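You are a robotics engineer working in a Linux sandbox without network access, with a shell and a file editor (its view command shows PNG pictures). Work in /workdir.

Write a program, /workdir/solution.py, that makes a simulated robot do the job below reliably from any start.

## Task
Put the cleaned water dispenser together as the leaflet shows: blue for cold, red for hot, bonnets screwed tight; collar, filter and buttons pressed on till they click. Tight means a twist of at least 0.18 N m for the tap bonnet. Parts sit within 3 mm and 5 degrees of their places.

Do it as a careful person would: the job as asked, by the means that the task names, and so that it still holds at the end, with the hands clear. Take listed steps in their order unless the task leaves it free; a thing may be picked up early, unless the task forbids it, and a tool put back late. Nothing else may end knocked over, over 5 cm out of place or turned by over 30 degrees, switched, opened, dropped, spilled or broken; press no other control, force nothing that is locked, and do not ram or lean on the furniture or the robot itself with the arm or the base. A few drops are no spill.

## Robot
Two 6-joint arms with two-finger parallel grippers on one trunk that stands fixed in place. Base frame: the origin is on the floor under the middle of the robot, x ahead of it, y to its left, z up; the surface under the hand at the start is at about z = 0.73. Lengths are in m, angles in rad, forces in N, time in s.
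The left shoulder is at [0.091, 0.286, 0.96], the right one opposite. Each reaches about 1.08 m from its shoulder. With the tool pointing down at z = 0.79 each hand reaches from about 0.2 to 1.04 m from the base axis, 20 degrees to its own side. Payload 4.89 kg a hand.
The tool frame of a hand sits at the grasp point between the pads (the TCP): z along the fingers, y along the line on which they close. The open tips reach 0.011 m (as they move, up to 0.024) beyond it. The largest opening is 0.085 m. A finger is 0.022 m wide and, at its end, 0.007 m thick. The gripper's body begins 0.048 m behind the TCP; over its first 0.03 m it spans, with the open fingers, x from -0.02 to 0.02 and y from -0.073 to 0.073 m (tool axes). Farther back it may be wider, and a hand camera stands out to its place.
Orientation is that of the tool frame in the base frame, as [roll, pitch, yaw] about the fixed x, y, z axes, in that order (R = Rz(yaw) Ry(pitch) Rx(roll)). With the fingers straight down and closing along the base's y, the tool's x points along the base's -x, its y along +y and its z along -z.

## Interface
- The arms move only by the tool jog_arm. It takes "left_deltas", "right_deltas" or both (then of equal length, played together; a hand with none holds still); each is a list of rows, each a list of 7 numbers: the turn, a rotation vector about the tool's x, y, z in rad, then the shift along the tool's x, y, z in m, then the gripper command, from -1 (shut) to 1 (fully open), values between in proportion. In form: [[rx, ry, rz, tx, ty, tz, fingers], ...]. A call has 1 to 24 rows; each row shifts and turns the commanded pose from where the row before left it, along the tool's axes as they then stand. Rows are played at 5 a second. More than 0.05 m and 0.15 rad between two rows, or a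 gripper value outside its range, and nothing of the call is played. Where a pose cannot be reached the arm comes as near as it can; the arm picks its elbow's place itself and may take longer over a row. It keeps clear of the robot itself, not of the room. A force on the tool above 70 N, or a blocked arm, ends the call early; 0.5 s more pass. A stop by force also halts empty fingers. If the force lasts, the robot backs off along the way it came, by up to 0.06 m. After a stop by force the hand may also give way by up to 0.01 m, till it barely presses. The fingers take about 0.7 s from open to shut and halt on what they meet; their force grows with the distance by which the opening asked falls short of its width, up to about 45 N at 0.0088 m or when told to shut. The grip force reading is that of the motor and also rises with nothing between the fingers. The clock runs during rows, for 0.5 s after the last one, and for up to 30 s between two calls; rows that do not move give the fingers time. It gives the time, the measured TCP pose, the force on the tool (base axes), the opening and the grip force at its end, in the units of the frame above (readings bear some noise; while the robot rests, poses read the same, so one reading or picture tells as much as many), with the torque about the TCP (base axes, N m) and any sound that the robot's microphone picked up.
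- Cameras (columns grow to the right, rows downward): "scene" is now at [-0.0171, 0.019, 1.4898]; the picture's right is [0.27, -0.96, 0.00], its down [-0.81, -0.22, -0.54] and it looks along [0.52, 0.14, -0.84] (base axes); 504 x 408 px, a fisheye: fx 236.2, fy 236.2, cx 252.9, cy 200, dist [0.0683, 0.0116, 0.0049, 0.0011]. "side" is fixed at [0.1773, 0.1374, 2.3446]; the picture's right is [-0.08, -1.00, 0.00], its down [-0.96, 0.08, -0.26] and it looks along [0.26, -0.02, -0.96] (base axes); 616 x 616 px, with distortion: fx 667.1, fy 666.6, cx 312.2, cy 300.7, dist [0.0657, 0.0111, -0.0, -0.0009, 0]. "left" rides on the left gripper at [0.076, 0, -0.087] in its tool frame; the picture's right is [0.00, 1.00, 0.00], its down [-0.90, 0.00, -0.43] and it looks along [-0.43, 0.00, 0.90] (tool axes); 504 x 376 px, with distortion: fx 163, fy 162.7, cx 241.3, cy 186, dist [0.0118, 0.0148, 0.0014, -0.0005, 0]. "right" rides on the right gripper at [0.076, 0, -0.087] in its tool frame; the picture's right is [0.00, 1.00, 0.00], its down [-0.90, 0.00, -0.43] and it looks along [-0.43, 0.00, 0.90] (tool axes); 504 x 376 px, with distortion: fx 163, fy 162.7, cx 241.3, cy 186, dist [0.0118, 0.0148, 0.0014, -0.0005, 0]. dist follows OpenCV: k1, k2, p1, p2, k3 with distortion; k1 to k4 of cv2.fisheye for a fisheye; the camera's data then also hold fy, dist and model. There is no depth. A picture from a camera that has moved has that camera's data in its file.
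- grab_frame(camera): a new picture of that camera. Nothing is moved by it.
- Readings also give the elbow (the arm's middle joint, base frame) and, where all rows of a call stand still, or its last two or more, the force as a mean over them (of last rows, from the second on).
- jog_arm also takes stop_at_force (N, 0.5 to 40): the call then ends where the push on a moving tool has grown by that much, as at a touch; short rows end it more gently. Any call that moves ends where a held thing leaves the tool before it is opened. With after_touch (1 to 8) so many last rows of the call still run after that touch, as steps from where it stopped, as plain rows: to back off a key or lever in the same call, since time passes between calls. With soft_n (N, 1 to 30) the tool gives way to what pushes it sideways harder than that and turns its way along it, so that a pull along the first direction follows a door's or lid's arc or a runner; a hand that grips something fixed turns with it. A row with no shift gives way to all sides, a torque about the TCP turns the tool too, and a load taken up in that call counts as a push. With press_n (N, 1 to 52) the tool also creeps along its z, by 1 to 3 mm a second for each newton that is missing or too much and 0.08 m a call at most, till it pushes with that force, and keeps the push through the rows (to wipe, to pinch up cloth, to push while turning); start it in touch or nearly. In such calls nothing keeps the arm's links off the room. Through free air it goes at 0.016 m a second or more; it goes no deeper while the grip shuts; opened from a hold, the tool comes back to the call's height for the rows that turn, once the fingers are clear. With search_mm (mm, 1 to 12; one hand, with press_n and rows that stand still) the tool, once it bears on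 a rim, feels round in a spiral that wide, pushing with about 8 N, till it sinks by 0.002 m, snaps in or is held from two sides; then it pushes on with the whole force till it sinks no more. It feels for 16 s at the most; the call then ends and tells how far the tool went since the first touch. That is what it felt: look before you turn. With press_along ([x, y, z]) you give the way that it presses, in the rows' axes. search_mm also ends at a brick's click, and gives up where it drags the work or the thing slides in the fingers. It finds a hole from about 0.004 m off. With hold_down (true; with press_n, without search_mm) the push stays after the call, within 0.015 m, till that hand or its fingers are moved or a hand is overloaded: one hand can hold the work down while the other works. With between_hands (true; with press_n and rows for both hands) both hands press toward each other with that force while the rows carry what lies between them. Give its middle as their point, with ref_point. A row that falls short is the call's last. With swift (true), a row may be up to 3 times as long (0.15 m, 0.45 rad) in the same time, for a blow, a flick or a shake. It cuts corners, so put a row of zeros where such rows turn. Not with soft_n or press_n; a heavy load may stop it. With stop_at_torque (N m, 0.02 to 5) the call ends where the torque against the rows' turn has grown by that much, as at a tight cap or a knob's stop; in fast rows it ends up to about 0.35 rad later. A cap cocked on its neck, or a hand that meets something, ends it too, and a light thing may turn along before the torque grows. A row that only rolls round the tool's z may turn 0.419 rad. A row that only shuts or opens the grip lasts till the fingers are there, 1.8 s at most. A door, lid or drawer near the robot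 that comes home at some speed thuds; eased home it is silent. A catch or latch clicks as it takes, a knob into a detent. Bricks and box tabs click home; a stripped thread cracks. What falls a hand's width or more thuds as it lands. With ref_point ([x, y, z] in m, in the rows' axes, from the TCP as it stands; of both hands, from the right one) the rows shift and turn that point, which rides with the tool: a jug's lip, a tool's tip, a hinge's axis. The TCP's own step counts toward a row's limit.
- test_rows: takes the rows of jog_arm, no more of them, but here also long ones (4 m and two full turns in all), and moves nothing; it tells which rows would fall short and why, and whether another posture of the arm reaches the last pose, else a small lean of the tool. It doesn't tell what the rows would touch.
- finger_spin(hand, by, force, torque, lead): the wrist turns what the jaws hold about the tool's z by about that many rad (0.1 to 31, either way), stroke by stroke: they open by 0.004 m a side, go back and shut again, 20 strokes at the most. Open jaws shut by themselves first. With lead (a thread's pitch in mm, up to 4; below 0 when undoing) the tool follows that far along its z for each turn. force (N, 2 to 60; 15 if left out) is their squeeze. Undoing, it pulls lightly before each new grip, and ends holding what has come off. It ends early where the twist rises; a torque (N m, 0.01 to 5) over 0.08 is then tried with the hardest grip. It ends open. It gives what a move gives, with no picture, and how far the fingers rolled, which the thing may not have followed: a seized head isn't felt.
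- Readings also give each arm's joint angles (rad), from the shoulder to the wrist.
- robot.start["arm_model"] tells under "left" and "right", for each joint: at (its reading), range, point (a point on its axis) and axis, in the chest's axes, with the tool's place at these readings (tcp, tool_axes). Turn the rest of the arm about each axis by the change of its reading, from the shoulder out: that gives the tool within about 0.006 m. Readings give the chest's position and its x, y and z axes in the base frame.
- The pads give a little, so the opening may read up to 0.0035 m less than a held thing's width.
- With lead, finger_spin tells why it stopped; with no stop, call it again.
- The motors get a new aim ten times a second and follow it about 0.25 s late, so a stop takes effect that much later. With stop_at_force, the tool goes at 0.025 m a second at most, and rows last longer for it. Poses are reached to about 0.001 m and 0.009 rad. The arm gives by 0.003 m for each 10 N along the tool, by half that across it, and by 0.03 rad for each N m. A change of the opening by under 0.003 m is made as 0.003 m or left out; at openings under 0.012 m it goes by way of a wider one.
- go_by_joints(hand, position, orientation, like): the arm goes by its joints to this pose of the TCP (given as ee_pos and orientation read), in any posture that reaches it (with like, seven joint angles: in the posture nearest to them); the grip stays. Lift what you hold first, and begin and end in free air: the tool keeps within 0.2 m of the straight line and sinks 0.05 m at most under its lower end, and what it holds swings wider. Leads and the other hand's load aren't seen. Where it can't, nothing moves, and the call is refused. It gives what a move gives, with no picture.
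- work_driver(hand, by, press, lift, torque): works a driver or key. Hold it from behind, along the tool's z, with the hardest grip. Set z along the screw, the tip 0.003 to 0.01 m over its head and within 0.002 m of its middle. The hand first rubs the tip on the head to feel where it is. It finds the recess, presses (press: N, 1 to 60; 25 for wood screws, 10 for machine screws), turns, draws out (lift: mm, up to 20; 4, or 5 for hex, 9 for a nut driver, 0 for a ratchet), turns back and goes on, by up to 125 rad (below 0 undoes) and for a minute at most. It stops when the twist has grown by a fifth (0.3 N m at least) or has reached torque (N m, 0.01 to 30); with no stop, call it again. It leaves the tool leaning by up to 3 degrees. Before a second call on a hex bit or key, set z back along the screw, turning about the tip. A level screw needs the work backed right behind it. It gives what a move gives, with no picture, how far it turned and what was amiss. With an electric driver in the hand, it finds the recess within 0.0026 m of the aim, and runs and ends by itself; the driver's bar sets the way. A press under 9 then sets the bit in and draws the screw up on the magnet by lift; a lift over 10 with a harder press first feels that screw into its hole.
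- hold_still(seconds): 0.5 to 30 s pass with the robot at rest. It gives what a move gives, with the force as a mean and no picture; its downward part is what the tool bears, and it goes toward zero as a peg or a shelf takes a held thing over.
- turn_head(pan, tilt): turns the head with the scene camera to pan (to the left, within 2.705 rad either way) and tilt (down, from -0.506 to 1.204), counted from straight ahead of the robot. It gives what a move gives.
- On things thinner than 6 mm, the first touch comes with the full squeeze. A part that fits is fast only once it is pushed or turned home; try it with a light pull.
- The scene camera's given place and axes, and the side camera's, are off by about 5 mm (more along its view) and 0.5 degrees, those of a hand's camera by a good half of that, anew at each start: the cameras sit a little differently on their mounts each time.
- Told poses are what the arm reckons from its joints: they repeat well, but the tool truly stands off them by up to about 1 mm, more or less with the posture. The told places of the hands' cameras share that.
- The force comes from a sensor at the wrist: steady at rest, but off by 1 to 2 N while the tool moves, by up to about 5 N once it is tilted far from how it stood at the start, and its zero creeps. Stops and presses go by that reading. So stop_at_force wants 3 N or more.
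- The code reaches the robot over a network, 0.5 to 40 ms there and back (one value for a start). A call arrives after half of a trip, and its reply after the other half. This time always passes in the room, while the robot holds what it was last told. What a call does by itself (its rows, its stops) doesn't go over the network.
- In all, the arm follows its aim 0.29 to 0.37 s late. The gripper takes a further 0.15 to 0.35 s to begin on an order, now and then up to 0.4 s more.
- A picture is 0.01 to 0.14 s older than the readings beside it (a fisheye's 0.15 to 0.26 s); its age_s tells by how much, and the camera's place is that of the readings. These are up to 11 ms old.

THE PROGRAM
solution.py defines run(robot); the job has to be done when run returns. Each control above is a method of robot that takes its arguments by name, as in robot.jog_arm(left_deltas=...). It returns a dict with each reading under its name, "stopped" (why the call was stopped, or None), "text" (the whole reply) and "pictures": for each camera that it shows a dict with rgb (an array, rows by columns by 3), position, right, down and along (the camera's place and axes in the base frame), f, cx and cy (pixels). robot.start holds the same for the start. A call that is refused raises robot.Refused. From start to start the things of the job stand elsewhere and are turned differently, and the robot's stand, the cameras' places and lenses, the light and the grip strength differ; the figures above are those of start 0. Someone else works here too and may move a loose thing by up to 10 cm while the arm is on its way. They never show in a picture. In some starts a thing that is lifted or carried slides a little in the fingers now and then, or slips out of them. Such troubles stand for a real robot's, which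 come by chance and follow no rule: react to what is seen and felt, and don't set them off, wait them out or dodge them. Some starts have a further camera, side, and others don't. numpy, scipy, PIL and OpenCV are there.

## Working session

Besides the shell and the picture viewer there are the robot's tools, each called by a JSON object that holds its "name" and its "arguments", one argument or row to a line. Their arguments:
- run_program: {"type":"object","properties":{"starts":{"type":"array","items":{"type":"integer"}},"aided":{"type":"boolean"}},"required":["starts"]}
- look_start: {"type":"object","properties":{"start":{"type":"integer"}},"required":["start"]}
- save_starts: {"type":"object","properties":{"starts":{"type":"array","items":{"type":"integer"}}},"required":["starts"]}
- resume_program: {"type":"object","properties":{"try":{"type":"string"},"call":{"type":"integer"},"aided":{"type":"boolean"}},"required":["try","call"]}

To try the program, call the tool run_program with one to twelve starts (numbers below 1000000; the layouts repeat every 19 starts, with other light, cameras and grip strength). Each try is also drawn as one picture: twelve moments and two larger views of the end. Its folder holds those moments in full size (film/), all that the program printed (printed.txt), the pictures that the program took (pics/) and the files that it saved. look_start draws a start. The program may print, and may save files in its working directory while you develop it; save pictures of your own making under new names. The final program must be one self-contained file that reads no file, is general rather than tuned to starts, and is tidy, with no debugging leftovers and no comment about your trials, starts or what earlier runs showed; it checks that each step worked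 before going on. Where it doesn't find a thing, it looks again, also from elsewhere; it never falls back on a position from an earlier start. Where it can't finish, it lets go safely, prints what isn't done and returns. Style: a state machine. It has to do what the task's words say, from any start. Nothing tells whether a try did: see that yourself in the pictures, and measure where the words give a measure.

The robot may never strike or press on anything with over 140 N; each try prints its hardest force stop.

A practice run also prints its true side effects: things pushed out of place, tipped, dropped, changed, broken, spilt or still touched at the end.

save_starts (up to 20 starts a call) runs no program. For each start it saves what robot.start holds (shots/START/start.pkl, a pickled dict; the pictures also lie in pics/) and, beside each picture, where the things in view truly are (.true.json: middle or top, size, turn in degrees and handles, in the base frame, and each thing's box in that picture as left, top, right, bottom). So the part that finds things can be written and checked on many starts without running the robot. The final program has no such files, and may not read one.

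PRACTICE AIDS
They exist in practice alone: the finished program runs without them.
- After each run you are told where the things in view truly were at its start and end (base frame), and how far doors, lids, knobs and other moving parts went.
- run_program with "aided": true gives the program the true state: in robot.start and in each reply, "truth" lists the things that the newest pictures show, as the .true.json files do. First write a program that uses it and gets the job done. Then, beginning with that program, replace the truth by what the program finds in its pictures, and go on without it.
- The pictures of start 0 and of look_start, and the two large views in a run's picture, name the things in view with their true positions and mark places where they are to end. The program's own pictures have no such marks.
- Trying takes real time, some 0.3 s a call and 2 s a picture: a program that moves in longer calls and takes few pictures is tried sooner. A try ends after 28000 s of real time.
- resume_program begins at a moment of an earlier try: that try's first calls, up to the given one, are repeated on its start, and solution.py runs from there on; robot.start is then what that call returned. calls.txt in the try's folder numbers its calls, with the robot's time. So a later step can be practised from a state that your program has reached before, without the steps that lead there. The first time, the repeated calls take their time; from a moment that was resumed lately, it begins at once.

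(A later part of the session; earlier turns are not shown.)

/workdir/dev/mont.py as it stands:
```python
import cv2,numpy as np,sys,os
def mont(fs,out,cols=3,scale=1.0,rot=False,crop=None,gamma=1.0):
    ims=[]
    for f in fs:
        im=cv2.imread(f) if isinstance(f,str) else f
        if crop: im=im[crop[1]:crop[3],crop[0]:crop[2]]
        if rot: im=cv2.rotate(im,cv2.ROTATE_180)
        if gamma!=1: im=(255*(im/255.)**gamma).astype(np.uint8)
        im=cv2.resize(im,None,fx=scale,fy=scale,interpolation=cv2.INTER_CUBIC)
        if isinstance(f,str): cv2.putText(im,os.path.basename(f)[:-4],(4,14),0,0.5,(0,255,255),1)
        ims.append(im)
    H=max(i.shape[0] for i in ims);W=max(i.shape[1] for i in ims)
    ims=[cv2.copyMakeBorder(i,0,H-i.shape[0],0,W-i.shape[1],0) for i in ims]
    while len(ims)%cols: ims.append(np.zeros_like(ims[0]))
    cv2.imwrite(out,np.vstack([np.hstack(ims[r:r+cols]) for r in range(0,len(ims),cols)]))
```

```bash
cd /workdir; head -32 runs/014_start0/printed.txt | cut -c1-200; cd dev; python -c "
from mont import mont
d='../runs/014_start0/'
mont([d+n+'.png' for n in 'pan0_at pan0_held pan0_over pan0_done grille0_held grille0_over grille0_done push0 push1'.split()],'../tmp/a.png',3,0.9)"
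```

```text
  route left 3 can True
  route right 3 can True
Carry(cost=np.float64(1.0447058908773266), side='left', grasp=Grasp(width=0.0025, tips=0.01, lean=np.float64(-0.6981317007977318), yaw=np.float64(-1.5707963267948966), x=0.0277, y=0.05), pick=array([ 
  route left 3 can True
  touch False
   at D [ 156.5 -320.4   35.7] [-93.8 -39.6] F [-0.7  0.2  1.3] w 0.0223 []
  err [-0.1889  0.3237 -0.0066  2.7272  7.1285]
   shut D [ 156.5 -320.5   35.6] [-93.8 -39.6] F [-0.8  0.7  1.7] w 0.0029 []
     TRUTH drip pan D [ 188. -264.   12.] -94.0 0 [0.73, 0.754]
     TRUTH drip pan D [ 188. -264.   72.] -94.0 0 [0.79, 0.814]
  route left 6 can True
   over D [171.7  58.   59.8] [ 90.3 -40. ] F [ 0.5 -1.3 -1.1] w 0.0029 []
     TRUTH drip pan D [144.  -0.  36.] 90.0 0 [0.754, 0.779]
  touch True
   down D [171.3  58.1  55. ] [ 90.3 -40. ] F [ 0.6 -1.4 -1.3] w 0.0029 []
     TRUTH drip pan D [144.  -0.  32.] 90.0 1 [0.749, 0.775]
   open D [171.3  58.1  55. ] [ 90.3 -40. ] F [ 0.7 -1.3 -1.2] w 0.014 []
     TRUTH drip pan D [148.  -0.  16.] 88.0 0 [0.734, 0.758]
     TRUTH drip pan D [148.  -0.  16.] 88.0 0 [0.734, 0.758]
     TRUTH desk water dispenser D [ 45.  -0. 107.] -90.0 0 [0.73, 0.945]
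  route left 2 can True
Carry(cost=np.float64(3.2713388223483957), side='right', grasp=Grasp(width=0.05, tips=0.002, lean=np.float64(0.7853981633974483), yaw=np.float64(-1.5707963267948966), x=0.0, y=-0.05), pick=array([ 0.5
  route right 3 can True
  touch False
   at D [ 30.1 435.7  25. ] [38.9 44.9] F [-0.4 -0.3  0. ] w 0.0704 []
  err [ 0.4548  0.309   0.2565 -1.1533 -1.3797]
   shut D [ 30.1 435.5  25.1] [39.  44.8] F [-0.3 -0.2  1.3] w 0.0497 []
     TRUTH drip grille D [ 75. 472.  12.] 39.0 0 [0.73, 0.753]
     TRUTH drip grille D [ 75. 472.  71.] 39.0 0 [0.79, 0.813]
  route right 4 can True
   over D [160.2 -57.2  61.3] [89.9 45. ] F [-5.1  1.3  1.6] w 0.0497 []
     TRUTH drip grille D [160.   1.  48.] 90.0 1 [0.766, 0.79]
```

View /workdir/tmp/a.png

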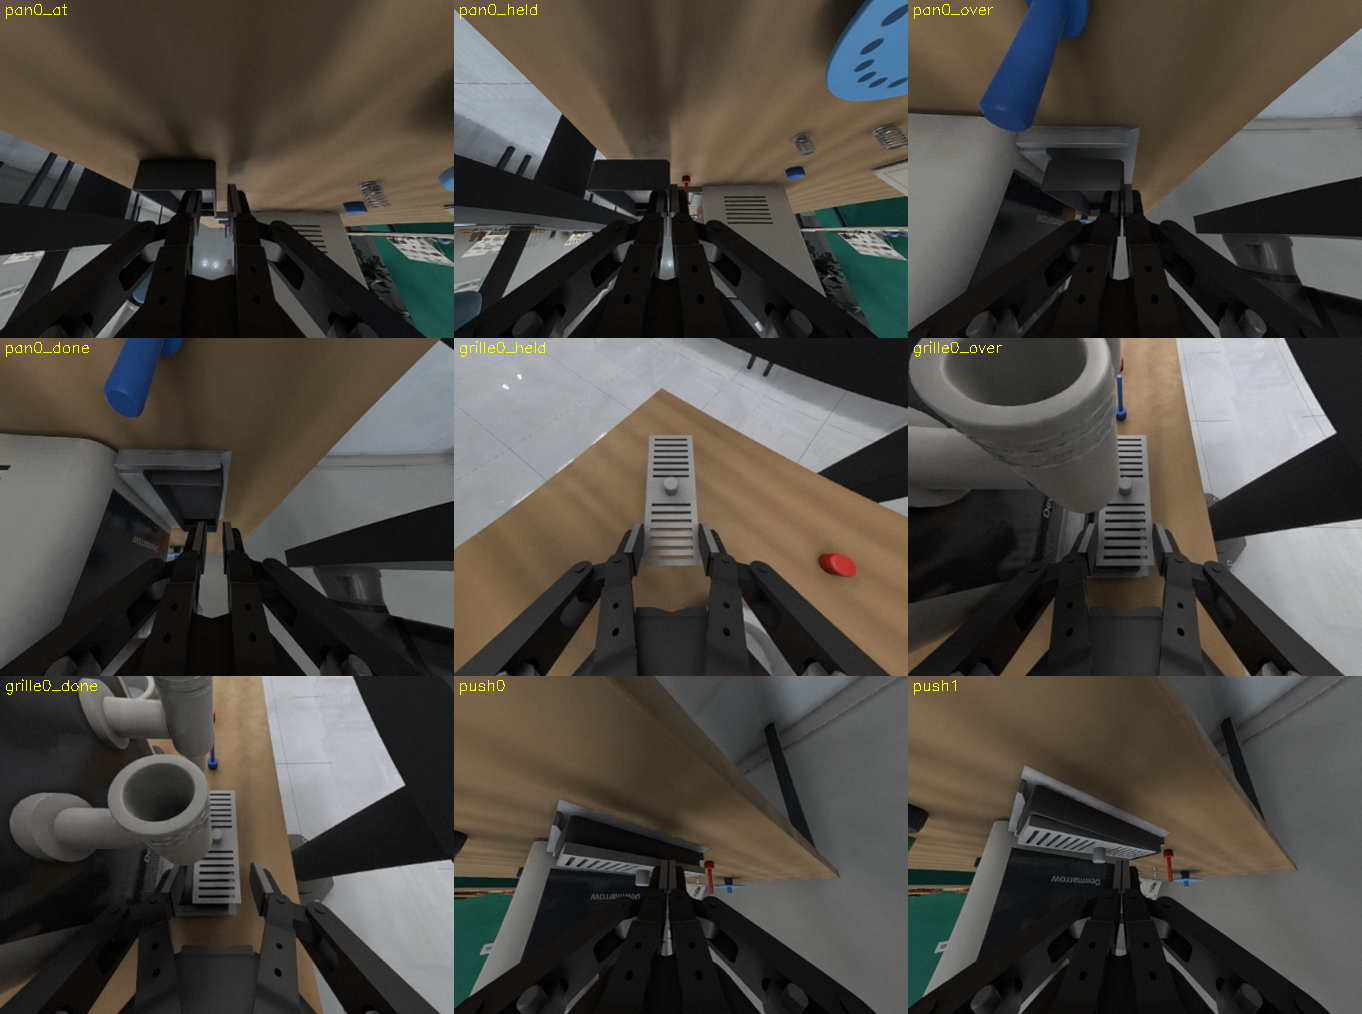

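```bash
cd /workdir; ls; ls src dev runs; wc -l src/*.py; cat src/a_head.py src/b_shapes.py
```

```text
dev
pics
runs
shots
solution.py
src
start0
tmp
dev:
ba0.py
build.py
lay.py
m1.py
m2.py
mont.py
offline.py
sol.py
t_lib.py
t_pan.py
vis0.py
x_lib.py

runs:
002_start1
003_start0
004_start0
006_start0
007_start0
008_start0
009_start0
010_start0
011_start0
012_start0
013_start0
014_start0
014_start13

src:
a_head.py
b_shapes.py
c_arm.py
d_plan.py
e_motion.py
   22 src/a_head.py
  234 src/b_shapes.py
  130 src/c_arm.py
  269 src/d_plan.py
  122 src/e_motion.py
  777 total
"""Assembles the desk water dispenser in the order of its leaflet.

The hand cameras find the dispenser, the parts and whatever else stands on the table. A model of
both arms is used to choose grasps and ways that touch nothing. A state machine then takes part
after part: look, pick, carry, align, insert, fasten, check. Units are m, rad, N and N m.
"""
import functools
from collections import namedtuple
from dataclasses import dataclass, field

import cv2
import numpy as np
from scipy import ndimage
from scipy.optimize import least_squares
from scipy.spatial.transform import Rotation

PI = np.pi
UP = np.array([0.0, 0.0, 1.0])


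class Trouble(Exception):
    """A step did not go as it should."""


# ------------------------------------------------------------------------------------------------
# Shapes of the things
# ------------------------------------------------------------------------------------------------

def wrap(angle):
    return (angle + PI) % (2 * PI) - PI


def turn(vector):
    return Rotation.from_rotvec(vector).as_matrix()


def turn_z(angle):
    c, s = np.cos(angle), np.sin(angle)
    return np.array([[c, -s, 0.0], [s, c, 0.0], [0.0, 0.0, 1.0]])


def length(vectors):
    return np.linalg.norm(vectors, axis=-1)


class Frame:
    """A place and three axes (the columns of `axes`)."""

    def __init__(self, origin, axes):
        self.origin, self.axes = np.array(origin, float), np.array(axes, float)

    @classmethod
    def level(cls, x, y, z, yaw=0.0):
        return cls((x, y, z), turn_z(yaw))

    @property
    def yaw(self):
        return np.arctan2(-self.axes[0, 1], self.axes[1, 1])

    @property
    def tilt(self):
        return np.arccos(np.clip(self.axes[2, 2], -1, 1))

    def outer(self, points):
        return np.asarray(points) @ self.axes.T + self.origin

    def inner(self, points):
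        return (np.asarray(points) - self.origin) @ self.axes

    def inverse(self):
        return Frame(-self.origin @ self.axes, self.axes.T)

    def __matmul__(self, other):
        return Frame(self.outer(other.origin), self.axes @ other.axes)


@dataclass(frozen=True)
class Solid:
    """An upright rounded box: a rectangle of half sides dx, dy about (x, y), widened by radius."""
    z0: float
    z1: float
    radius: float
    dx: float = 0.0
    dy: float = 0.0
    x: float = 0.0
    y: float = 0.0
    taper: float = 0.0

    def distance(self, points):
        u = np.abs(points[:, 0] - self.x) - self.dx
        v = np.abs(points[:, 1] - self.y) - self.dy
        side = np.hypot(np.maximum(u, 0), np.maximum(v, 0)) + np.minimum(np.maximum(u, v), 0) - self.radius
        lid = np.maximum(self.z0 - points[:, 2], points[:, 2] - self.z1)
        return np.hypot(np.maximum(side, 0), np.maximum(lid, 0)) + np.minimum(np.maximum(side, lid), 0)

    def corners(self):
        """Points round the bottom and top rims; the solid is their convex hull."""
        angle = (np.arange(32) + 0.5) * PI / 16
        way = np.c_[np.cos(angle), np.sin(angle)]
        core = np.sign(way) * (self.dx, self.dy) + (self.x, self.y)
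        return np.vstack([np.c_[core + way * radius, np.full(32, z)]
                          for radius, z in ((self.radius - self.taper, self.z0), (self.radius, self.z1))])


@dataclass(frozen=True)
class Kind:
    """A sort of part, standing on its foot. The fingers take it `width` wide, their tips at `tips`."""
    name: str
    solids: tuple
    width: float
    tips: float
    oblong: bool = False

    @property
    def height(self):
        return max(s.z1 for s in self.solids)

    @property
    def radius(self):
        return max(np.hypot(s.dx, s.dy) + s.radius for s in self.solids)


BAFFLE = Kind("baffle", (Solid(0, .031, .013), Solid(.031, .034, .05), Solid(.034, .052, .007)), .014, .037)
COLLAR = Kind("collar", (Solid(0, .018, .0515, taper=.0065), Solid(.018, .03, .062), Solid(.03, .056, .010)),
              .020, .034)
FILTER = Kind("filter", (Solid(0, .026, .012),), .024, .007)
VALVE = Kind("valve", (Solid(0, .012, .009), Solid(.012, .058, .0035)), .007, .040)
SPRING = Kind("spring", (Solid(0, .024, .007),), .014, .012)
BONNET = Kind("bonnet", (Solid(0, .020, .018),), .036, .004)
BUTTON = Kind("button", (Solid(0, .016, .012),), .024, .003)
PAN = Kind("pan", (Solid(0, .024, .003, .026, .072),), .058, .008, oblong=True)
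GRILLE = Kind("grille", (Solid(0, .009, .0005, .0245, .07), Solid(.009, .023, .007)), .014, .011, oblong=True)

# The dispenser's frame lies on the table under the middle of its body, x toward the taps.
BODY = Solid(0, .205, .017, .078, .078)
TANK = Solid(.125, .4, .052, x=-.002)
NIPPLE = Solid(.205, .215, .005, x=.070, y=.072)
TAP_X, COLD_Y, HOT_Y, TAP_TOP = .145, -.035, .035, .165
FITTINGS = (NIPPLE, Solid(0, .004, 0, .045, .081, x=.14), Solid(0, .016, 0, .009, .081, x=.104),
            *(Solid(0, .016, 0, .0405, .0025, x=.1355, y=y) for y in (-.0785, .0785)),
            *(solid for y in (COLD_Y, HOT_Y) for solid in (
                Solid(.125, TAP_TOP, .0135, x=TAP_X, y=y), Solid(.105, .125, .008, x=TAP_X, y=y),
                Solid(.128, .150, 0, .02, .010, x=.115, y=y))))

# A step puts a part's foot at `seat` in the dispenser's frame. On its way down, the foot can first meet
# something at the height `meet`. The fingers let go at `short` from the seat if they cannot follow there.
Step = namedtuple("Step", "label kind colour seat meet short", defaults=[(0, 0, 0)])
STEPS = (
    Step("baffle", BAFFLE, "blue", (TANK.x, 0, .130), .205),
    Step("collar", COLLAR, "grey", (TANK.x, 0, .187), .205),
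    Step("filter", FILTER, "green", (NIPPLE.x, NIPPLE.y, .205), .215),
    Step("cold valve", VALVE, "blue", (TAP_X, COLD_Y, .132), .165),
    Step("hot valve", VALVE, "red", (TAP_X, HOT_Y, .132), .165),
    Step("cold spring", SPRING, "grey", (TAP_X, COLD_Y, .146), .190, (0, 0, .009)),
    Step("hot spring", SPRING, "grey", (TAP_X, HOT_Y, .146), .190, (0, 0, .009)),
    Step("cold bonnet", BONNET, "dark", (TAP_X, COLD_Y, .1545), .190),
    Step("hot bonnet", BONNET, "dark", (TAP_X, HOT_Y, .1545), .190),
    Step("cold button", BUTTON, "blue", (TAP_X, COLD_Y, .181), .190),
    Step("hot button", BUTTON, "red", (TAP_X, HOT_Y, .181), .190),
    Step("drip pan", PAN, "dark", (.144, 0, .004), .016),
    Step("grille", GRILLE, "grey", (.144, 0, .019), .028, (.016, 0, .009)),
)


def standoff(step):
    """How far above the place of release a part is lined up."""
    return step.meet + 0.008 - step.seat[2] - step.short[2]


@dataclass(eq=False)
class Part:
    """A loose part, with the frame of its foot."""
    kind: Kind
    colour: str
    frame: Frame
    score: float = 1.0


def dispenser_distance(points):
    """Distance of points, given in the dispenser's frame, from the bare dispenser."""
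    distance = np.maximum(BODY.distance(points), -TANK.distance(points))
    front = points[:, 0] > 0.02
    near = points[front]
    distance[front] = np.min([distance[front]] + [solid.distance(near) for solid in FITTINGS], axis=0)
    return distance


class Clutter:
    """Whatever else may stand on the table, as a grid of distances."""
    CELL = 0.01
    SHAPE = (130, 200, 50)

    def __init__(self, table):
        self.corner = np.array([0.1, -1.0, table]) + self.CELL / 2
        self.field = np.ones(self.SHAPE, np.float32)
        self.tabletop = np.ones(self.SHAPE[:2], np.float32)

    def fill(self, occupied):
        if occupied.any():
            self.field = (ndimage.distance_transform_edt(~occupied) * self.CELL - self.CELL / 2).astype(np.float32)

    def distance(self, points):
        return ndimage.map_coordinates(self.field, ((points - self.corner) / self.CELL).T, order=1, mode="nearest")

    def inland(self, xy):
        """How far within the table's edge these places lie."""
        cells = (np.atleast_2d(xy)[:, :2] - self.corner[:2]) / self.CELL
        return ndimage.map_coordinates(self.tabletop, cells.T, order=1, mode="nearest")


@dataclass
class World:
    """All that is known of the table and the things on it."""
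    table: float
    dispenser: Frame = None
    clutter: Clutter = None
    loose: list = field(default_factory=list)
    fitted: list = field(default_factory=list)
    sides: tuple = (-0.6, 0.6)

    def seat(self, step):
        return self.dispenser @ Frame.level(*step.seat)

    def release(self, step):
        return self.seat(step) @ Frame.level(*step.short)

    def bodies(self, without=None):
        """Kind and frame of each part, loose or fitted."""
        return ([(part.kind, part.frame) for part in self.loose if part is not without]
                + [(step.kind, self.seat(step)) for step in self.fitted])

    def distance(self, points, radii, without=None, horizon=0.06):
        """Free space round each of the spheres, up to `horizon`."""
        gap = np.minimum(points[:, 2] - self.table, np.minimum(points[:, 1] - self.sides[0], self.sides[1] - points[:, 1]))
        gap = np.minimum(gap - radii, horizon)
        low = np.flatnonzero(points[:, 2] - radii < self.table + 0.38)
        points, radii, free = points[low], radii[low], gap[low]
        if self.clutter:
            free = np.minimum(free, self.clutter.distance(points) - radii)

        def nearby(frame, extent):
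            reach = radii + extent + horizon
            offset = points - frame.origin
            return np.flatnonzero(np.einsum("ij,ij->i", offset, offset) < reach * reach)

        if self.dispenser:
            i = nearby(self.dispenser, 0.25)
            free[i] = np.minimum(free[i], dispenser_distance(self.dispenser.inner(points[i])) - radii[i])
        for kind, frame in self.bodies(without):
            i = nearby(frame, np.hypot(kind.radius, kind.height))
            local = frame.inner(points[i])
            for solid in kind.solids:
                free[i] = np.minimum(free[i], solid.distance(local) - radii[i])
        gap[low] = free
        return gap
```

```bash
cd /workdir; cat src/c_arm.py src/e_motion.py
```

```text
# ------------------------------------------------------------------------------------------------
# Model of the arms
# ------------------------------------------------------------------------------------------------
# A pose is [x, y, z, yaw, lean]: the jaws always close along a level line, and the tool leans about
# that line. With yaw 0 the camera is on the robot's side; a positive lean turns the camera upward.

FULL_OPENING = 0.085
PAD_HALF_WIDTH = 0.011


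def tool_axes(poses):
    poses = np.asarray(poses)
    cy, sy, cl, sl = np.cos(poses[..., 3]), np.sin(poses[..., 3]), np.cos(poses[..., 4]), np.sin(poses[..., 4])
    return np.stack([np.stack([-cl * cy, -cl * sy, sl], -1), np.stack([-sy, cy, 0 * cy], -1),
                     np.stack([-sl * cy, -sl * sy, -cl], -1)], -1)


def tool_frame(pose):
    return Frame(pose[:3], tool_axes(pose))


def raised(pose, height):
    return np.asarray(pose) + np.multiply.outer(height, (0, 0, 1.0, 0, 0))


def tip_depth(opening):
    """How far the fingertips reach beyond the TCP."""
    return np.sqrt(.0575 ** 2 - (opening / 2 - .0057) ** 2) - .033


def chain(a, b, count):
    return np.linspace(np.asarray(a, float), np.asarray(b, float), count)


@functools.lru_cache(maxsize=64)
def hand_spheres(opening):
    """Rows of x, y, z, radius, slack in the tool frame. The pads' slack lets them come closer to things."""
    pad, tip = opening / 2, tip_depth(opening)
    joint = np.array([pad + .0075, tip - .0445])
    knuckle = joint + (.018, -.0065)
    swing = 0.57 - np.arcsin((pad - .0057) / .0575)
    crank = np.array([.0306 + .0318 * np.cos(swing), -.0835 + .0318 * np.sin(swing)])
    links = ((chain((pad + .0005, tip), (pad + .007, tip), 2), (-.011, .011), 0.0, .003),
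             (chain((pad + .004, tip - .004), (pad + .004, tip - .036), 5), (-.007, 0, .007), .004, .003),
             (chain((pad + .007, tip - .018), knuckle, 5), (-.007, .007), .0055, .001),
             (chain(knuckle, crank, 7)[1:], (-.0075, .0075), .006, 0.0),
             (chain(crank, (.0306, -.0835), 3)[1:], (-.008, .008), .008, 0.0),
             (chain(joint, (.0132, -.0775), 5)[:-1], (-.0135, .0135), .006, 0.0))
    fingers = [(x, side * y, z, radius, slack) for line, across, radius, slack in links
               for y, z in line for x in across for side in (-1, 1)]
    body = [(0, y, -.068, .021) for y in (-.022, 0, .022)] + [(0, y, -.10, .033) for y in (-.012, .012)]
    body += [(0, 0, -.125, .042), (0, 0, -.16, .046), (0, 0, -.20, .048), (0, 0, -.235, .05), (0, 0, -.265, .05),
             (.082, -.006, -.10, .024), (.082, .006, -.10, .024), (.055, 0, -.115, .017),
             (-.043, -.005, -.098, .02), (-.043, .005, -.098, .02), (-.043, 0, -.112, .022)]
    return np.array(fingers + [(*sphere, 0.0) for sphere in body])


def part_spheres(kind, frame):
    """Spheres round a part whose foot has this frame."""
    spheres = []
    for solid in kind.solids:
        radius = min(solid.radius + solid.dx, max((solid.z1 - solid.z0) / 2, .005))
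        rims = solid.corners[32::2] if solid.radius + solid.dy > 2 * radius else np.zeros((1, 3))
        rims = rims - np.sign(rims) * radius * 0.7
        for z in np.arange(solid.z0, solid.z1, 1.5 * radius) + min(radius, (solid.z1 - solid.z0) / 2):
            for share in (1.0, 0.4) if solid.dy else (1.0,):
                spheres += [(*frame.outer((x, y * share, min(z, solid.z1))), radius * 1.2, 0.0) for x, y, _ in rims]
    return np.array(spheres)


class ArmModel:
    """Inverse kinematics and the room that the links take, for the posture with the elbow up."""

    def __init__(self, model, chest):
        points, tcp = np.array(model["point"]), np.array(model["tcp"])
        self.base = np.array(chest) + points[0]
        self.inward = -np.sign(self.base[1])
        across = np.array(model["axis"][1])
        along = [p - across * (p @ across) for p in points - points[0]]
        self.upper, self.fore = length(along[3]), length(along[4] - along[3])
        self.offset = (points[5] - points[0]) @ across
        self.link = abs((points[6] - points[5]) @ model["axis"][5])
        self.tool = abs((tcp - points[5]) @ model["axis"][6])

    def solve(self, poses):
        """Joint angles and places for each pose, and its `ease`: the least room to a limit, in rad."""
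        axes = tool_axes(poses)
        wrist = poses[:, :3] - self.tool * axes[:, :, 2]
        to = wrist - self.base
        radial = np.sqrt(np.maximum(to[:, 0] ** 2 + to[:, 1] ** 2 - self.offset ** 2, 1e-6))
        heading = np.arctan2(to[:, 1], to[:, 0]) - np.arctan2(self.offset, radial)
        ahead = np.stack([np.cos(heading), np.sin(heading), 0 * heading], -1)
        across = np.cross(UP, ahead)
        link = np.cross(axes[:, :, 2], across)
        square = length(link)
        link /= np.maximum(square, 1e-6)[:, None]
        link_ahead = np.sum(link * ahead, -1)
        r, h = radial - self.link * link_ahead, to[:, 2] - self.link * link[:, 2]
        cosine = (r * r + h * h - self.upper ** 2 - self.fore ** 2) / (2 * self.upper * self.fore)
        bend = np.arccos(np.clip(cosine, -1, 1))
        rise = np.arctan2(r, h) - np.arctan2(self.fore * np.sin(bend), self.upper + self.fore * np.cos(bend))
        nod = rise + bend - np.arctan2(-link[:, 2], link_ahead)
        roll = np.arctan2(np.sum(link * axes[:, :, 1], -1), -np.sum(link * axes[:, :, 0], -1))
        ease = np.min([bend - 0.2, 2.6 - bend, 3.0 - np.abs(roll), square - 0.3, nod - 0.1, 3.3 - nod,
                       1.3 - np.abs(heading), 4 * (radial - 0.2)], axis=0)
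        elbow = self.base + self.upper * (np.sin(rise)[:, None] * ahead + np.cos(rise)[:, None] * UP)
        return dict(ease=ease, bend=bend, yaw=heading - roll, elbow=elbow, wrist=wrist, link=link,
                    inward=self.inward * across)

    def unwound(self, poses):
        """The same poses, with the yaw that lies within the range of the last joint."""
        poses = np.array(poses, float)
        flat = poses.reshape(-1, 5)
        yaw = self.solve(flat)["yaw"]
        flat[:, 3] = yaw + wrap(flat[:, 3] - yaw)
        return poses

    def link_spheres(self, joints):
        """Centres (poses, spheres, 3) and radii of spheres round the links."""
        inward, elbow, wrist, link = (joints[name] for name in ("inward", "elbow", "wrist", "link"))
        knee = wrist - self.link * link
        pieces = ((self.base + .138 * inward, elbow + .138 * inward, 9, .056),
                  (elbow + .15 * inward, elbow, 4, .066),
                  (elbow, knee - .127 * inward, 11, .047),
                  (knee - .145 * inward, knee, 5, .05),
                  (knee - .015 * link, wrist + .015 * link, 4, .05))
        return (np.concatenate([chain(a, b, count) for a, b, count, _ in pieces]).swapaxes(0, 1),
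                np.concatenate([np.full(count, radius) for _, _, count, radius in pieces]))


# ------------------------------------------------------------------------------------------------
# Moving the hands
# ------------------------------------------------------------------------------------------------

class Link:
    """Calls the robot, and keeps its latest readings and the sounds that it has heard."""

    def __init__(self, robot):
        self.robot, self.reply, self.sounds = robot, robot.start, []

    def call(self, control, **arguments):
        try:
            self.reply = getattr(self.robot, control)(**arguments)
        except self.robot.Refused as refusal:
            raise Trouble(f"{control} was refused: {refusal}")
        self.sounds += [line for line in self.reply["text"].splitlines() if line.startswith("heard")]
        return self.reply

    def picture(self, camera):
        return self.robot.grab_frame(camera=camera)["pictures"][camera]


class Hand:
    """One arm with its gripper. Every move starts from the measured pose."""

    def __init__(self, link, side):
        self.link, self.side = link, side
        self.model = ArmModel(link.reply["arm_model"][side], link.reply["chest position"])
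        self.fingers = 2 * min(self.width / FULL_OPENING, 1.0) - 1

    def reading(self, name):
        return np.array(self.link.reply[f"{self.side}_{name}"], float)

    @property
    def width(self):
        return float(self.reading("gripper_width"))

    @property
    def frame(self):
        return Frame(self.reading("ee_pos"), Rotation.from_euler("xyz", self.reading("orientation")).as_matrix())

    @property
    def pose(self):
        frame = self.frame
        return self.model.unwound([*frame.origin, frame.yaw, np.arctan2(frame.axes[2, 0], -frame.axes[2, 2])])

    def rows(self, frames):
        steps = (a.inverse() @ b for a, b in zip([self.frame] + frames, frames))
        return [[*Rotation.from_matrix(step.axes).as_rotvec().tolist(), *step.origin.tolist(), float(self.fingers)]
                for step in steps]

    def play(self, rows, **options):
        """Plays the rows; returns why they were stopped, or None."""
        for first in range(0, len(rows), 24):
            stopped = self.link.call("jog_arm", **{f"{self.side}_deltas": rows[first:first + 24]}, **options)["stopped"]
            if stopped:
                return stopped
        return None

    def still(self, count):
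        return [[0.0] * 6 + [float(self.fingers)]] * count

    def trace(self, waypoints, stride):
        """Tool frames along straight lines through the waypoints, `stride` apart at most."""
        frames, last = [], self.pose
        for pose in waypoints:
            count = max(span(last, pose) / stride, np.abs(pose[3:] - last[3:]).sum() / 0.13)
            frames += [tool_frame(p) for p in chain(last, pose, int(count) + 2)[1:]]
            last = pose
        return frames

    def can_follow(self, waypoints):
        frames = self.trace(waypoints, 0.04)
        picked = [frames[k] for k in np.unique(np.linspace(0, len(frames) - 1, 24).round().astype(int))]
        try:
            return "short" not in self.link.robot.test_rows(**{f"{self.side}_deltas": self.rows(picked)})["text"]
        except self.link.robot.Refused:
            return False

    def move(self, waypoints, stride=0.025):
        """Goes through free air, and comes to rest."""
        stopped = self.play(self.rows(self.trace(waypoints, stride)) + self.still(2))
        if stopped or span(self.pose, waypoints[-1]) > 0.012:
            raise Trouble(f"the {self.side} hand did not get there: {stopped or 'out of reach'}")

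    def shift(self, offset, stride=0.01):
        frame, count = self.frame, int(length(offset) / stride) + 1
        return self.rows([Frame(frame.origin + np.multiply(offset, k / count), frame.axes) for k in range(1, count + 1)])

    def rise(self, height):
        stopped = self.play(self.shift(height * UP) + self.still(2))
        if stopped:
            raise Trouble(f"the {self.side} hand could not rise: {stopped}")

    def settle(self, pose, tolerance=0.0003):
        """Comes to the pose finely. The joints have play, so each try ends on the same way down."""
        radial = (pose[:3] - self.model.base) * (1, 1, 0)
        aside = np.r_[np.cross(UP, radial) * 0.002 / length(radial), 0, 0]
        for _ in range(5):
            self.move([raised(pose, 0.007) + aside, raised(pose, 0.004), raised(pose, 0.0015), pose], 0.006)
            if length(self.pose[:2] - pose[:2]) < tolerance:
                break

    def feel(self, offset, force=4.0, stride=0.003):
        """Moves by the offset unless it meets something on the way; tells whether it did."""
        stopped = self.play(self.shift(offset, stride), stop_at_force=force)
        if stopped and "as was asked" not in stopped:
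            raise Trouble(f"the {self.side} hand was stopped: {stopped}")
        return bool(stopped)

    def press(self, force, rows=None, **options):
        """Pushes straight down with this force."""
        return self.play(rows or self.still(5), press_n=force, press_along=(-self.frame.axes[2]).tolist(), **options)

    def open(self, width):
        self.fingers = 2 * width / FULL_OPENING - 1
        self.play(self.still(2))

    def shut(self):
        self.open(0.0)
```

```bash
cd /workdir; cat src/d_plan.py
```

```text
# ------------------------------------------------------------------------------------------------
# Planning
# ------------------------------------------------------------------------------------------------

# How the hand holds a part: the width between the pads, the height of the tips over the foot, the lean,
# and the hand's yaw and place in the part's frame.
Grasp = namedtuple("Grasp", "width tips lean yaw x y", defaults=[0.0, 0.0, 0.0])
# One carry: the hand takes the part at `pick` and sets it down at `place`, on the seat or on `spot`.
Carry = namedtuple("Carry", "cost side grasp pick place spot", defaults=[None])

LEAST_GAP = 0.003
YAWS = np.arange(36) * PI / 18
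LEANS = np.radians([0, -10, 10, -20, 20, -30, 30, -40, 40])
STEEP_LEANS = np.radians([45, 50, 55, 60, 65, -35, -40, -45])
TRUNK = Solid(0, .82, 0, .17, .58, x=.02)


def taking_width(grasp):
    return min(grasp.width + 0.02, FULL_OPENING)


def leaving_width(grasp):
    return max(grasp.width + 0.008, 0.014)


def holding_poses(foot, yaws, grasp):
    """Poses in which the pads hold a part that stands at `foot`, one for each of the part's yaws."""
    yaws = np.asarray(yaws, float)
    poses = np.stack(np.broadcast_arrays(0.0, 0.0, 0.0, yaws + grasp.yaw, grasp.lean), -1)
    touch = np.array([-0.014 * grasp.lean, 0, tip_depth(grasp.width)])
    height = grasp.tips + (touch[0] + PAD_HALF_WIDTH * np.sign(grasp.lean)) * np.sin(grasp.lean)
    aside = (grasp.x + 1j * grasp.y) * np.exp(1j * yaws)
    poses[..., :3] = foot + np.stack([aside.real, aside.imag, height + 0 * yaws], -1) - tool_axes(poses) @ touch
    return poses


def part_yaws(kind, frame):
    """The yaws that a part in this frame may as well be said to have."""
    return frame.yaw + (np.array([0, PI]) if kind.oblong else YAWS)


def moving_grasps(kind):
    """Grasps from above, by the part's middle."""
    yaws = (PI / 2,) if kind is PAN else YAWS[:18:3] if kind is GRILLE else (0.0,)
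    return [Grasp(kind.width, kind.tips, lean, yaw) for lean in LEANS for yaw in yaws]


def fitting_grasps(kind):
    """Pan and grille go under the taps, so they are held near one end: the pan by its front wall."""
    if not kind.oblong:
        return moving_grasps(kind)
    width, tips, x = (.0025, .010, .0277) if kind is PAN else (.05, .002, 0.0)
    return [Grasp(width, tips, lean, end * np.sign(lean) * PI / 2, x, end * y)
            for lean in STEEP_LEANS for end in (-1, 1) for y in (.04, .05)]


def span(a, b):
    """A measure of the way between poses: about how far the parts of the hand travel."""
    step = np.asarray(b) - a
    return length(step[..., :3]) + 0.1 * np.abs(step[..., 3]) + 0.25 * np.abs(step[..., 4])


def fine_line(a, b, spacing=0.008):
    return chain(a, b, int(span(a, b) / spacing) + 2)


class Planner:
    """Chooses grasps and ways for one arm at a time, the other standing where `resting` says."""

    def __init__(self, world, arms, resting):
        self.world, self.arms, self.resting = world, arms, dict(resting)
        self.random = np.random.default_rng(0)

    def spheres(self, side, poses, hand):
        arm = self.arms[side]
        joints = arm.solve(poses)
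        links, link_radii = arm.link_spheres(joints)
        centres = np.einsum("nij,mj->nmi", tool_axes(poses), hand[:, :3]) + poses[:, None, :3]
        return joints, np.concatenate([links, centres], 1), np.r_[link_radii, hand[:, 3]]

    def examine(self, side, poses, opening, load=None, without=None):
        """For each pose the least free space round the arm (negative if out of reach), and a cost."""
        poses = np.reshape(poses, (-1, 5))
        free, cost = np.full(len(poses), -1.0), np.full(len(poses), np.inf)
        hand = hand_spheres(round(opening, 3))
        hand = hand if load is None else np.vstack([load, hand])
        able = np.flatnonzero(self.arms[side].solve(poses)["ease"] > 0)
        for batch in np.array_split(able, len(able) // 400 + 1) if len(able) else ():
            joints, centres, radii = self.spheres(side, poses[batch], hand)
            slack = np.r_[np.zeros(len(radii) - len(hand)), hand[:, 4]]
            gaps = self.world.distance(centres.reshape(-1, 3), np.tile(radii, len(batch)), without)
            gaps = gaps.reshape(len(batch), -1) + slack
            gaps[:, :-len(hand)] -= 0.005
            free[batch] = np.minimum(gaps.min(1), self.robot_gap(side, centres, radii, len(hand)))
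            weights = np.where(slack > 0.002, 0.02, radii / 0.02)
            cost[batch] = np.exp(-np.maximum(gaps, 0) / 0.006) @ weights + 1.5 * np.exp(-joints["ease"] / 0.15)
        return free, np.where(free >= LEAST_GAP, cost, np.inf)

    def robot_gap(self, side, centres, radii, hand_size):
        """Free space between an arm and the trunk, its own upper arm and the other arm."""
        def between(points, sizes, others, other_sizes):
            return (length(points[:, :, None] - others[:, None]) - sizes[:, None] - other_sizes).min((1, 2))

        other = "left" if side == "right" else "right"
        bulky = np.vstack([hand_spheres(FULL_OPENING)[-11:], (0, 0, -.035, .075, 0)])
        _, parked, parked_radii = self.spheres(other, self.resting[other][None], bulky)
        big = np.flatnonzero(radii > 0.02)
        tool = big[big >= len(radii) - hand_size]
        trunk = TRUNK.distance(centres[:, big].reshape(-1, 3)).reshape(len(centres), -1) - radii[big]
        return np.min([trunk.min(1), between(centres[:, big[::2]], radii[big[::2]], parked, parked_radii) - 0.03,
                       between(centres[:, tool], radii[tool], centres[:, :9:2], radii[:9:2]) - 0.03], axis=0)

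    def descent_cost(self, side, poses, height, opening, without=None):
        """The cost of coming straight down by `height` onto each of the poses."""
        _, cost = self.examine(side, poses, opening, without=without)
        for lift in np.linspace(0, height, int(height / 0.015) + 2)[:0:-1]:
            able = np.isfinite(cost)
            cost[able] = np.maximum(cost[able], self.examine(side, raised(poses[able], lift), opening, None, without)[1])
        return cost

    def table_option(self, side, part, frame, grasp):
        """Cost and pose of the best way to hold the part where it stands on the table in this frame."""
        poses = holding_poses(frame.origin, part_yaws(part.kind, frame), grasp)
        cost = self.descent_cost(side, poses, 0.06, taking_width(grasp), part)
        cost += 0.1 * (1 - np.cos(poses[:, 3]))
        return cost.min(), self.arms[side].unwound(poses[cost.argmin()])

    def seat_option(self, side, step, part, grasp):
        """Cost and pose of the best way to hold the part on its seat, the camera facing the front panel."""
        frame = self.world.release(step)
        poses = holding_poses(frame.origin, part_yaws(step.kind, frame), grasp)
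        cost = self.descent_cost(side, poses, standoff(step), leaving_width(grasp), part)
        if step.kind is BONNET:
            cost += 3.0 / np.maximum(self.stroke_room(side, poses, part), 1e-9) * (cost.min() < np.inf)
        cost += 0.0 if step.kind.oblong else 0.4 * (1 + np.cos(poses[:, 3] - self.world.dispenser.yaw))
        return cost.min(), self.arms[side].unwound(poses[cost.argmin()])

    def stroke_room(self, side, poses, without=None):
        """From each of a full circle of poses round a bonnet, by how many of them the hand can turn clockwise."""
        able = self.examine(side, poses, leaving_width(BONNET), without=without)[0] >= LEAST_GAP
        able &= self.arms[side].solve(poses)["ease"] > 0.02
        return np.cumprod([np.roll(able, k) for k in range(13)], axis=0)[1:].sum(0)

    def carries(self, step, parts):
        """Ways to fit one of the parts, best first: directly, or by first setting it down elsewhere."""
        part = parts[0]
        fits = sorted(((cost + 2.5 * abs(grasp.lean) * (not step.kind.oblong), side, grasp, pose)
                       for side in self.arms for grasp in fitting_grasps(step.kind)
                       for cost, pose in [self.seat_option(side, step, part, grasp)] if cost < 1e3),
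                      key=lambda fit: fit[0])
        direct = []
        for cost, side, grasp, place in fits:
            if direct and cost > min(carry.cost for carry, _ in direct) + 0.3:
                break
            for part in parts:
                more, pick = self.table_option(side, part, part.frame, grasp)
                if more < np.inf:
                    direct.append((Carry(cost + more, side, grasp, pick, place), part))
        direct.sort(key=lambda option: option[0].cost)
        good = [option for option in direct if option[0].cost < fits[0][0] + 3.5]
        yield from good
        for part in parts:
            yield from ((carry, part) for carry in self.handovers(part, fits[:1] + fits[1:12:5]))
        yield from direct[len(good):]

    def free_spots(self, part):
        """Places on the table with room for the part, the roomiest first."""
        xy = np.mgrid[0.3:0.95:0.05, -0.55:0.56:0.05].reshape(2, -1).T
        points = np.c_[xy, np.full(len(xy), self.world.table + 0.1)]
        room = np.min([self.world.distance(points + height * UP, np.zeros(len(xy)), part, 0.3)
                       for height in (0.0, 0.1)], axis=0)
        for kind, frame in self.world.bodies(part):
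            room = np.minimum(room, length(xy - frame.origin[:2]) - kind.radius + 0.03)
        room = np.minimum(room, self.world.clutter.inland(xy) + 0.02) - part.kind.radius
        fit = (room > 0.02) & (self.world.dispenser.inner(points)[:, :2] ** 2 @ (1, 1) > (0.2 + part.kind.radius) ** 2)
        order = np.argsort(0.1 * length(xy - self.world.dispenser.origin[:2]) - room)
        return [np.r_[xy[i], self.world.table] for i in order if fit[i]]

    def handovers(self, part, fits):
        """Carries to a spot from which one of the `fits` can take the part."""
        kind = part.kind
        takes = sorted(((cost + 2.5 * abs(grasp.lean), side, grasp, pose)
                        for side in self.arms for grasp in moving_grasps(kind)
                        for cost, pose in [self.table_option(side, part, part.frame, grasp)] if cost < np.inf),
                       key=lambda take: take[0])
        spots = self.free_spots(part)
        for _, next_side, next_grasp, _ in fits:
            found = []
            for spot in spots:
                frames = [Frame.level(*spot, yaw) for yaw in (YAWS[:18:3] if kind.oblong else (0,))]
                onward = [self.table_option(next_side, part, frame, next_grasp)[0] for frame in frames]
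                frame = frames[int(np.argmin(onward))]
                for cost, side, grasp, pick in takes[:8] if min(onward) < 2 else ():
                    more, place = self.table_option(side, part, frame, grasp)
                    if more < 2:
                        found.append(Carry(cost + more + min(onward), side, grasp, pick, place, frame))
                        break
                if len(found) == 6:
                    break
            yield from sorted(found, key=lambda carry: carry.cost)[:2]

    def nudges(self, contact, travel):
        """Side and first pose, best first, for shut fingers to push `contact` toward the dispenser's body."""
        front, options = self.world.dispenser.axes[:, 0], []
        pads = hand_spheres(0.0)[:, :4]
        for side, arm in self.arms.items():
            poses = np.vstack([holding_poses(contact, YAWS, Grasp(0, 0, lean)) for lean in STEEP_LEANS])
            centres = np.einsum("nij,mj->nmi", tool_axes(poses), pads[:, :3]) + poses[:, None, :3] - contact
            lead = np.where(centres[..., 2] - pads[:, 3] < 0.007, pads[:, 3] - centres @ front, -1.0)
            first = centres[np.arange(len(poses)), lead.argmax(1)] * (1, 1, 0)
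            poses[:, :3] += np.outer(lead.max(1), front) - first + np.outer(first @ front, front)
            for aside in (0.0, -0.015, 0.015, -0.03, 0.03):
                moved = poses + np.r_[aside * self.world.dispenser.axes[:, 1], 0, 0]
                cost = self.descent_cost(side, moved, 0.02, 0.0) + 60 * abs(aside)
                cost += self.examine(side, moved - np.r_[travel * front, 0, 0], 0.0)[1]
                options += [(cost[i], side, arm.unwound(moved[i])) for i in np.argsort(cost)[:2] if cost[i] < np.inf]
        return [(side, pose) for _, side, pose in sorted(options, key=lambda option: option[0])]

    def route(self, side, start, goal, opening, load=None, without=None):
        """Waypoints from start to goal that touch nothing: up, across and down if that can be done."""
        start, goal = self.arms[side].unwound([start, goal])
        ends = self.examine(side, [start, goal], opening, load, without)[0] - 0.001
        if ends[1] < 0:
            return None

        def clear(a, b, margin):
            line = fine_line(a, b)
            needed = np.minimum(margin, np.minimum(ends[0] + 0.2 * span(start, line), ends[1] + 0.2 * span(goal, line)))
            return all(np.all(self.examine(side, line[part], opening, load, without)[0] >= needed[part])
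                       for part in (slice(2, None, 6), slice(None)))

        if span(start, goal) < 0.05 and clear(start, goal, 0.008):
            return [goal]
        lowest = max(start[2], goal[2], self.world.table + 0.14)
        for margin in (0.025, 0.012):
            for height in lowest + np.arange(0, 0.3, 0.03):
                way = [start, raised(start, height - start[2]), raised(goal, height - goal[2]), goal]
                if all(clear(way[k], way[k + 1], margin) for k in (1, 0, 2)):
                    return way[1:]
        for margin in (0.015, 0.008):
            way = self.explore(start, goal, functools.partial(clear, margin=margin))
            if way:
                return way[1:]
        return None

    def explore(self, start, goal, clear):
        """Grows a tree of straight moves from each end till they meet, and shortens the way."""
        low = np.minimum(start, goal) - (0.2, 0.2, 0.0, 0.4, 0.0)
        high = np.maximum(start, goal) + (0.2, 0.2, 0.3, 0.4, 0.0)
        trees = [[start]], [[goal]]
        for count in range(500):
            grown, other = trees if count % 2 else trees[::-1]
            aim = self.random.uniform(low, high)
            branch = min(grown, key=lambda way: span(way[-1], aim))
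            tip = branch[-1] + (aim - branch[-1]) * min(1.0, self.random.uniform(0.03, 0.15) / span(branch[-1], aim))
            if not clear(branch[-1], tip):
                continue
            grown.append(branch + [tip])
            meeting = min(other, key=lambda way: span(way[-1], tip))
            if clear(tip, meeting[-1]):
                way = grown[-1] + meeting[::-1]
                way, short = (way if grown is trees[0] else way[::-1]), [start]
                while len(way) > 1:
                    way = way[next(k for k in range(len(way) - 1, 0, -1) if k == 1 or clear(way[0], way[k])):]
                    short.append(way[0])
                return short
        return None
```

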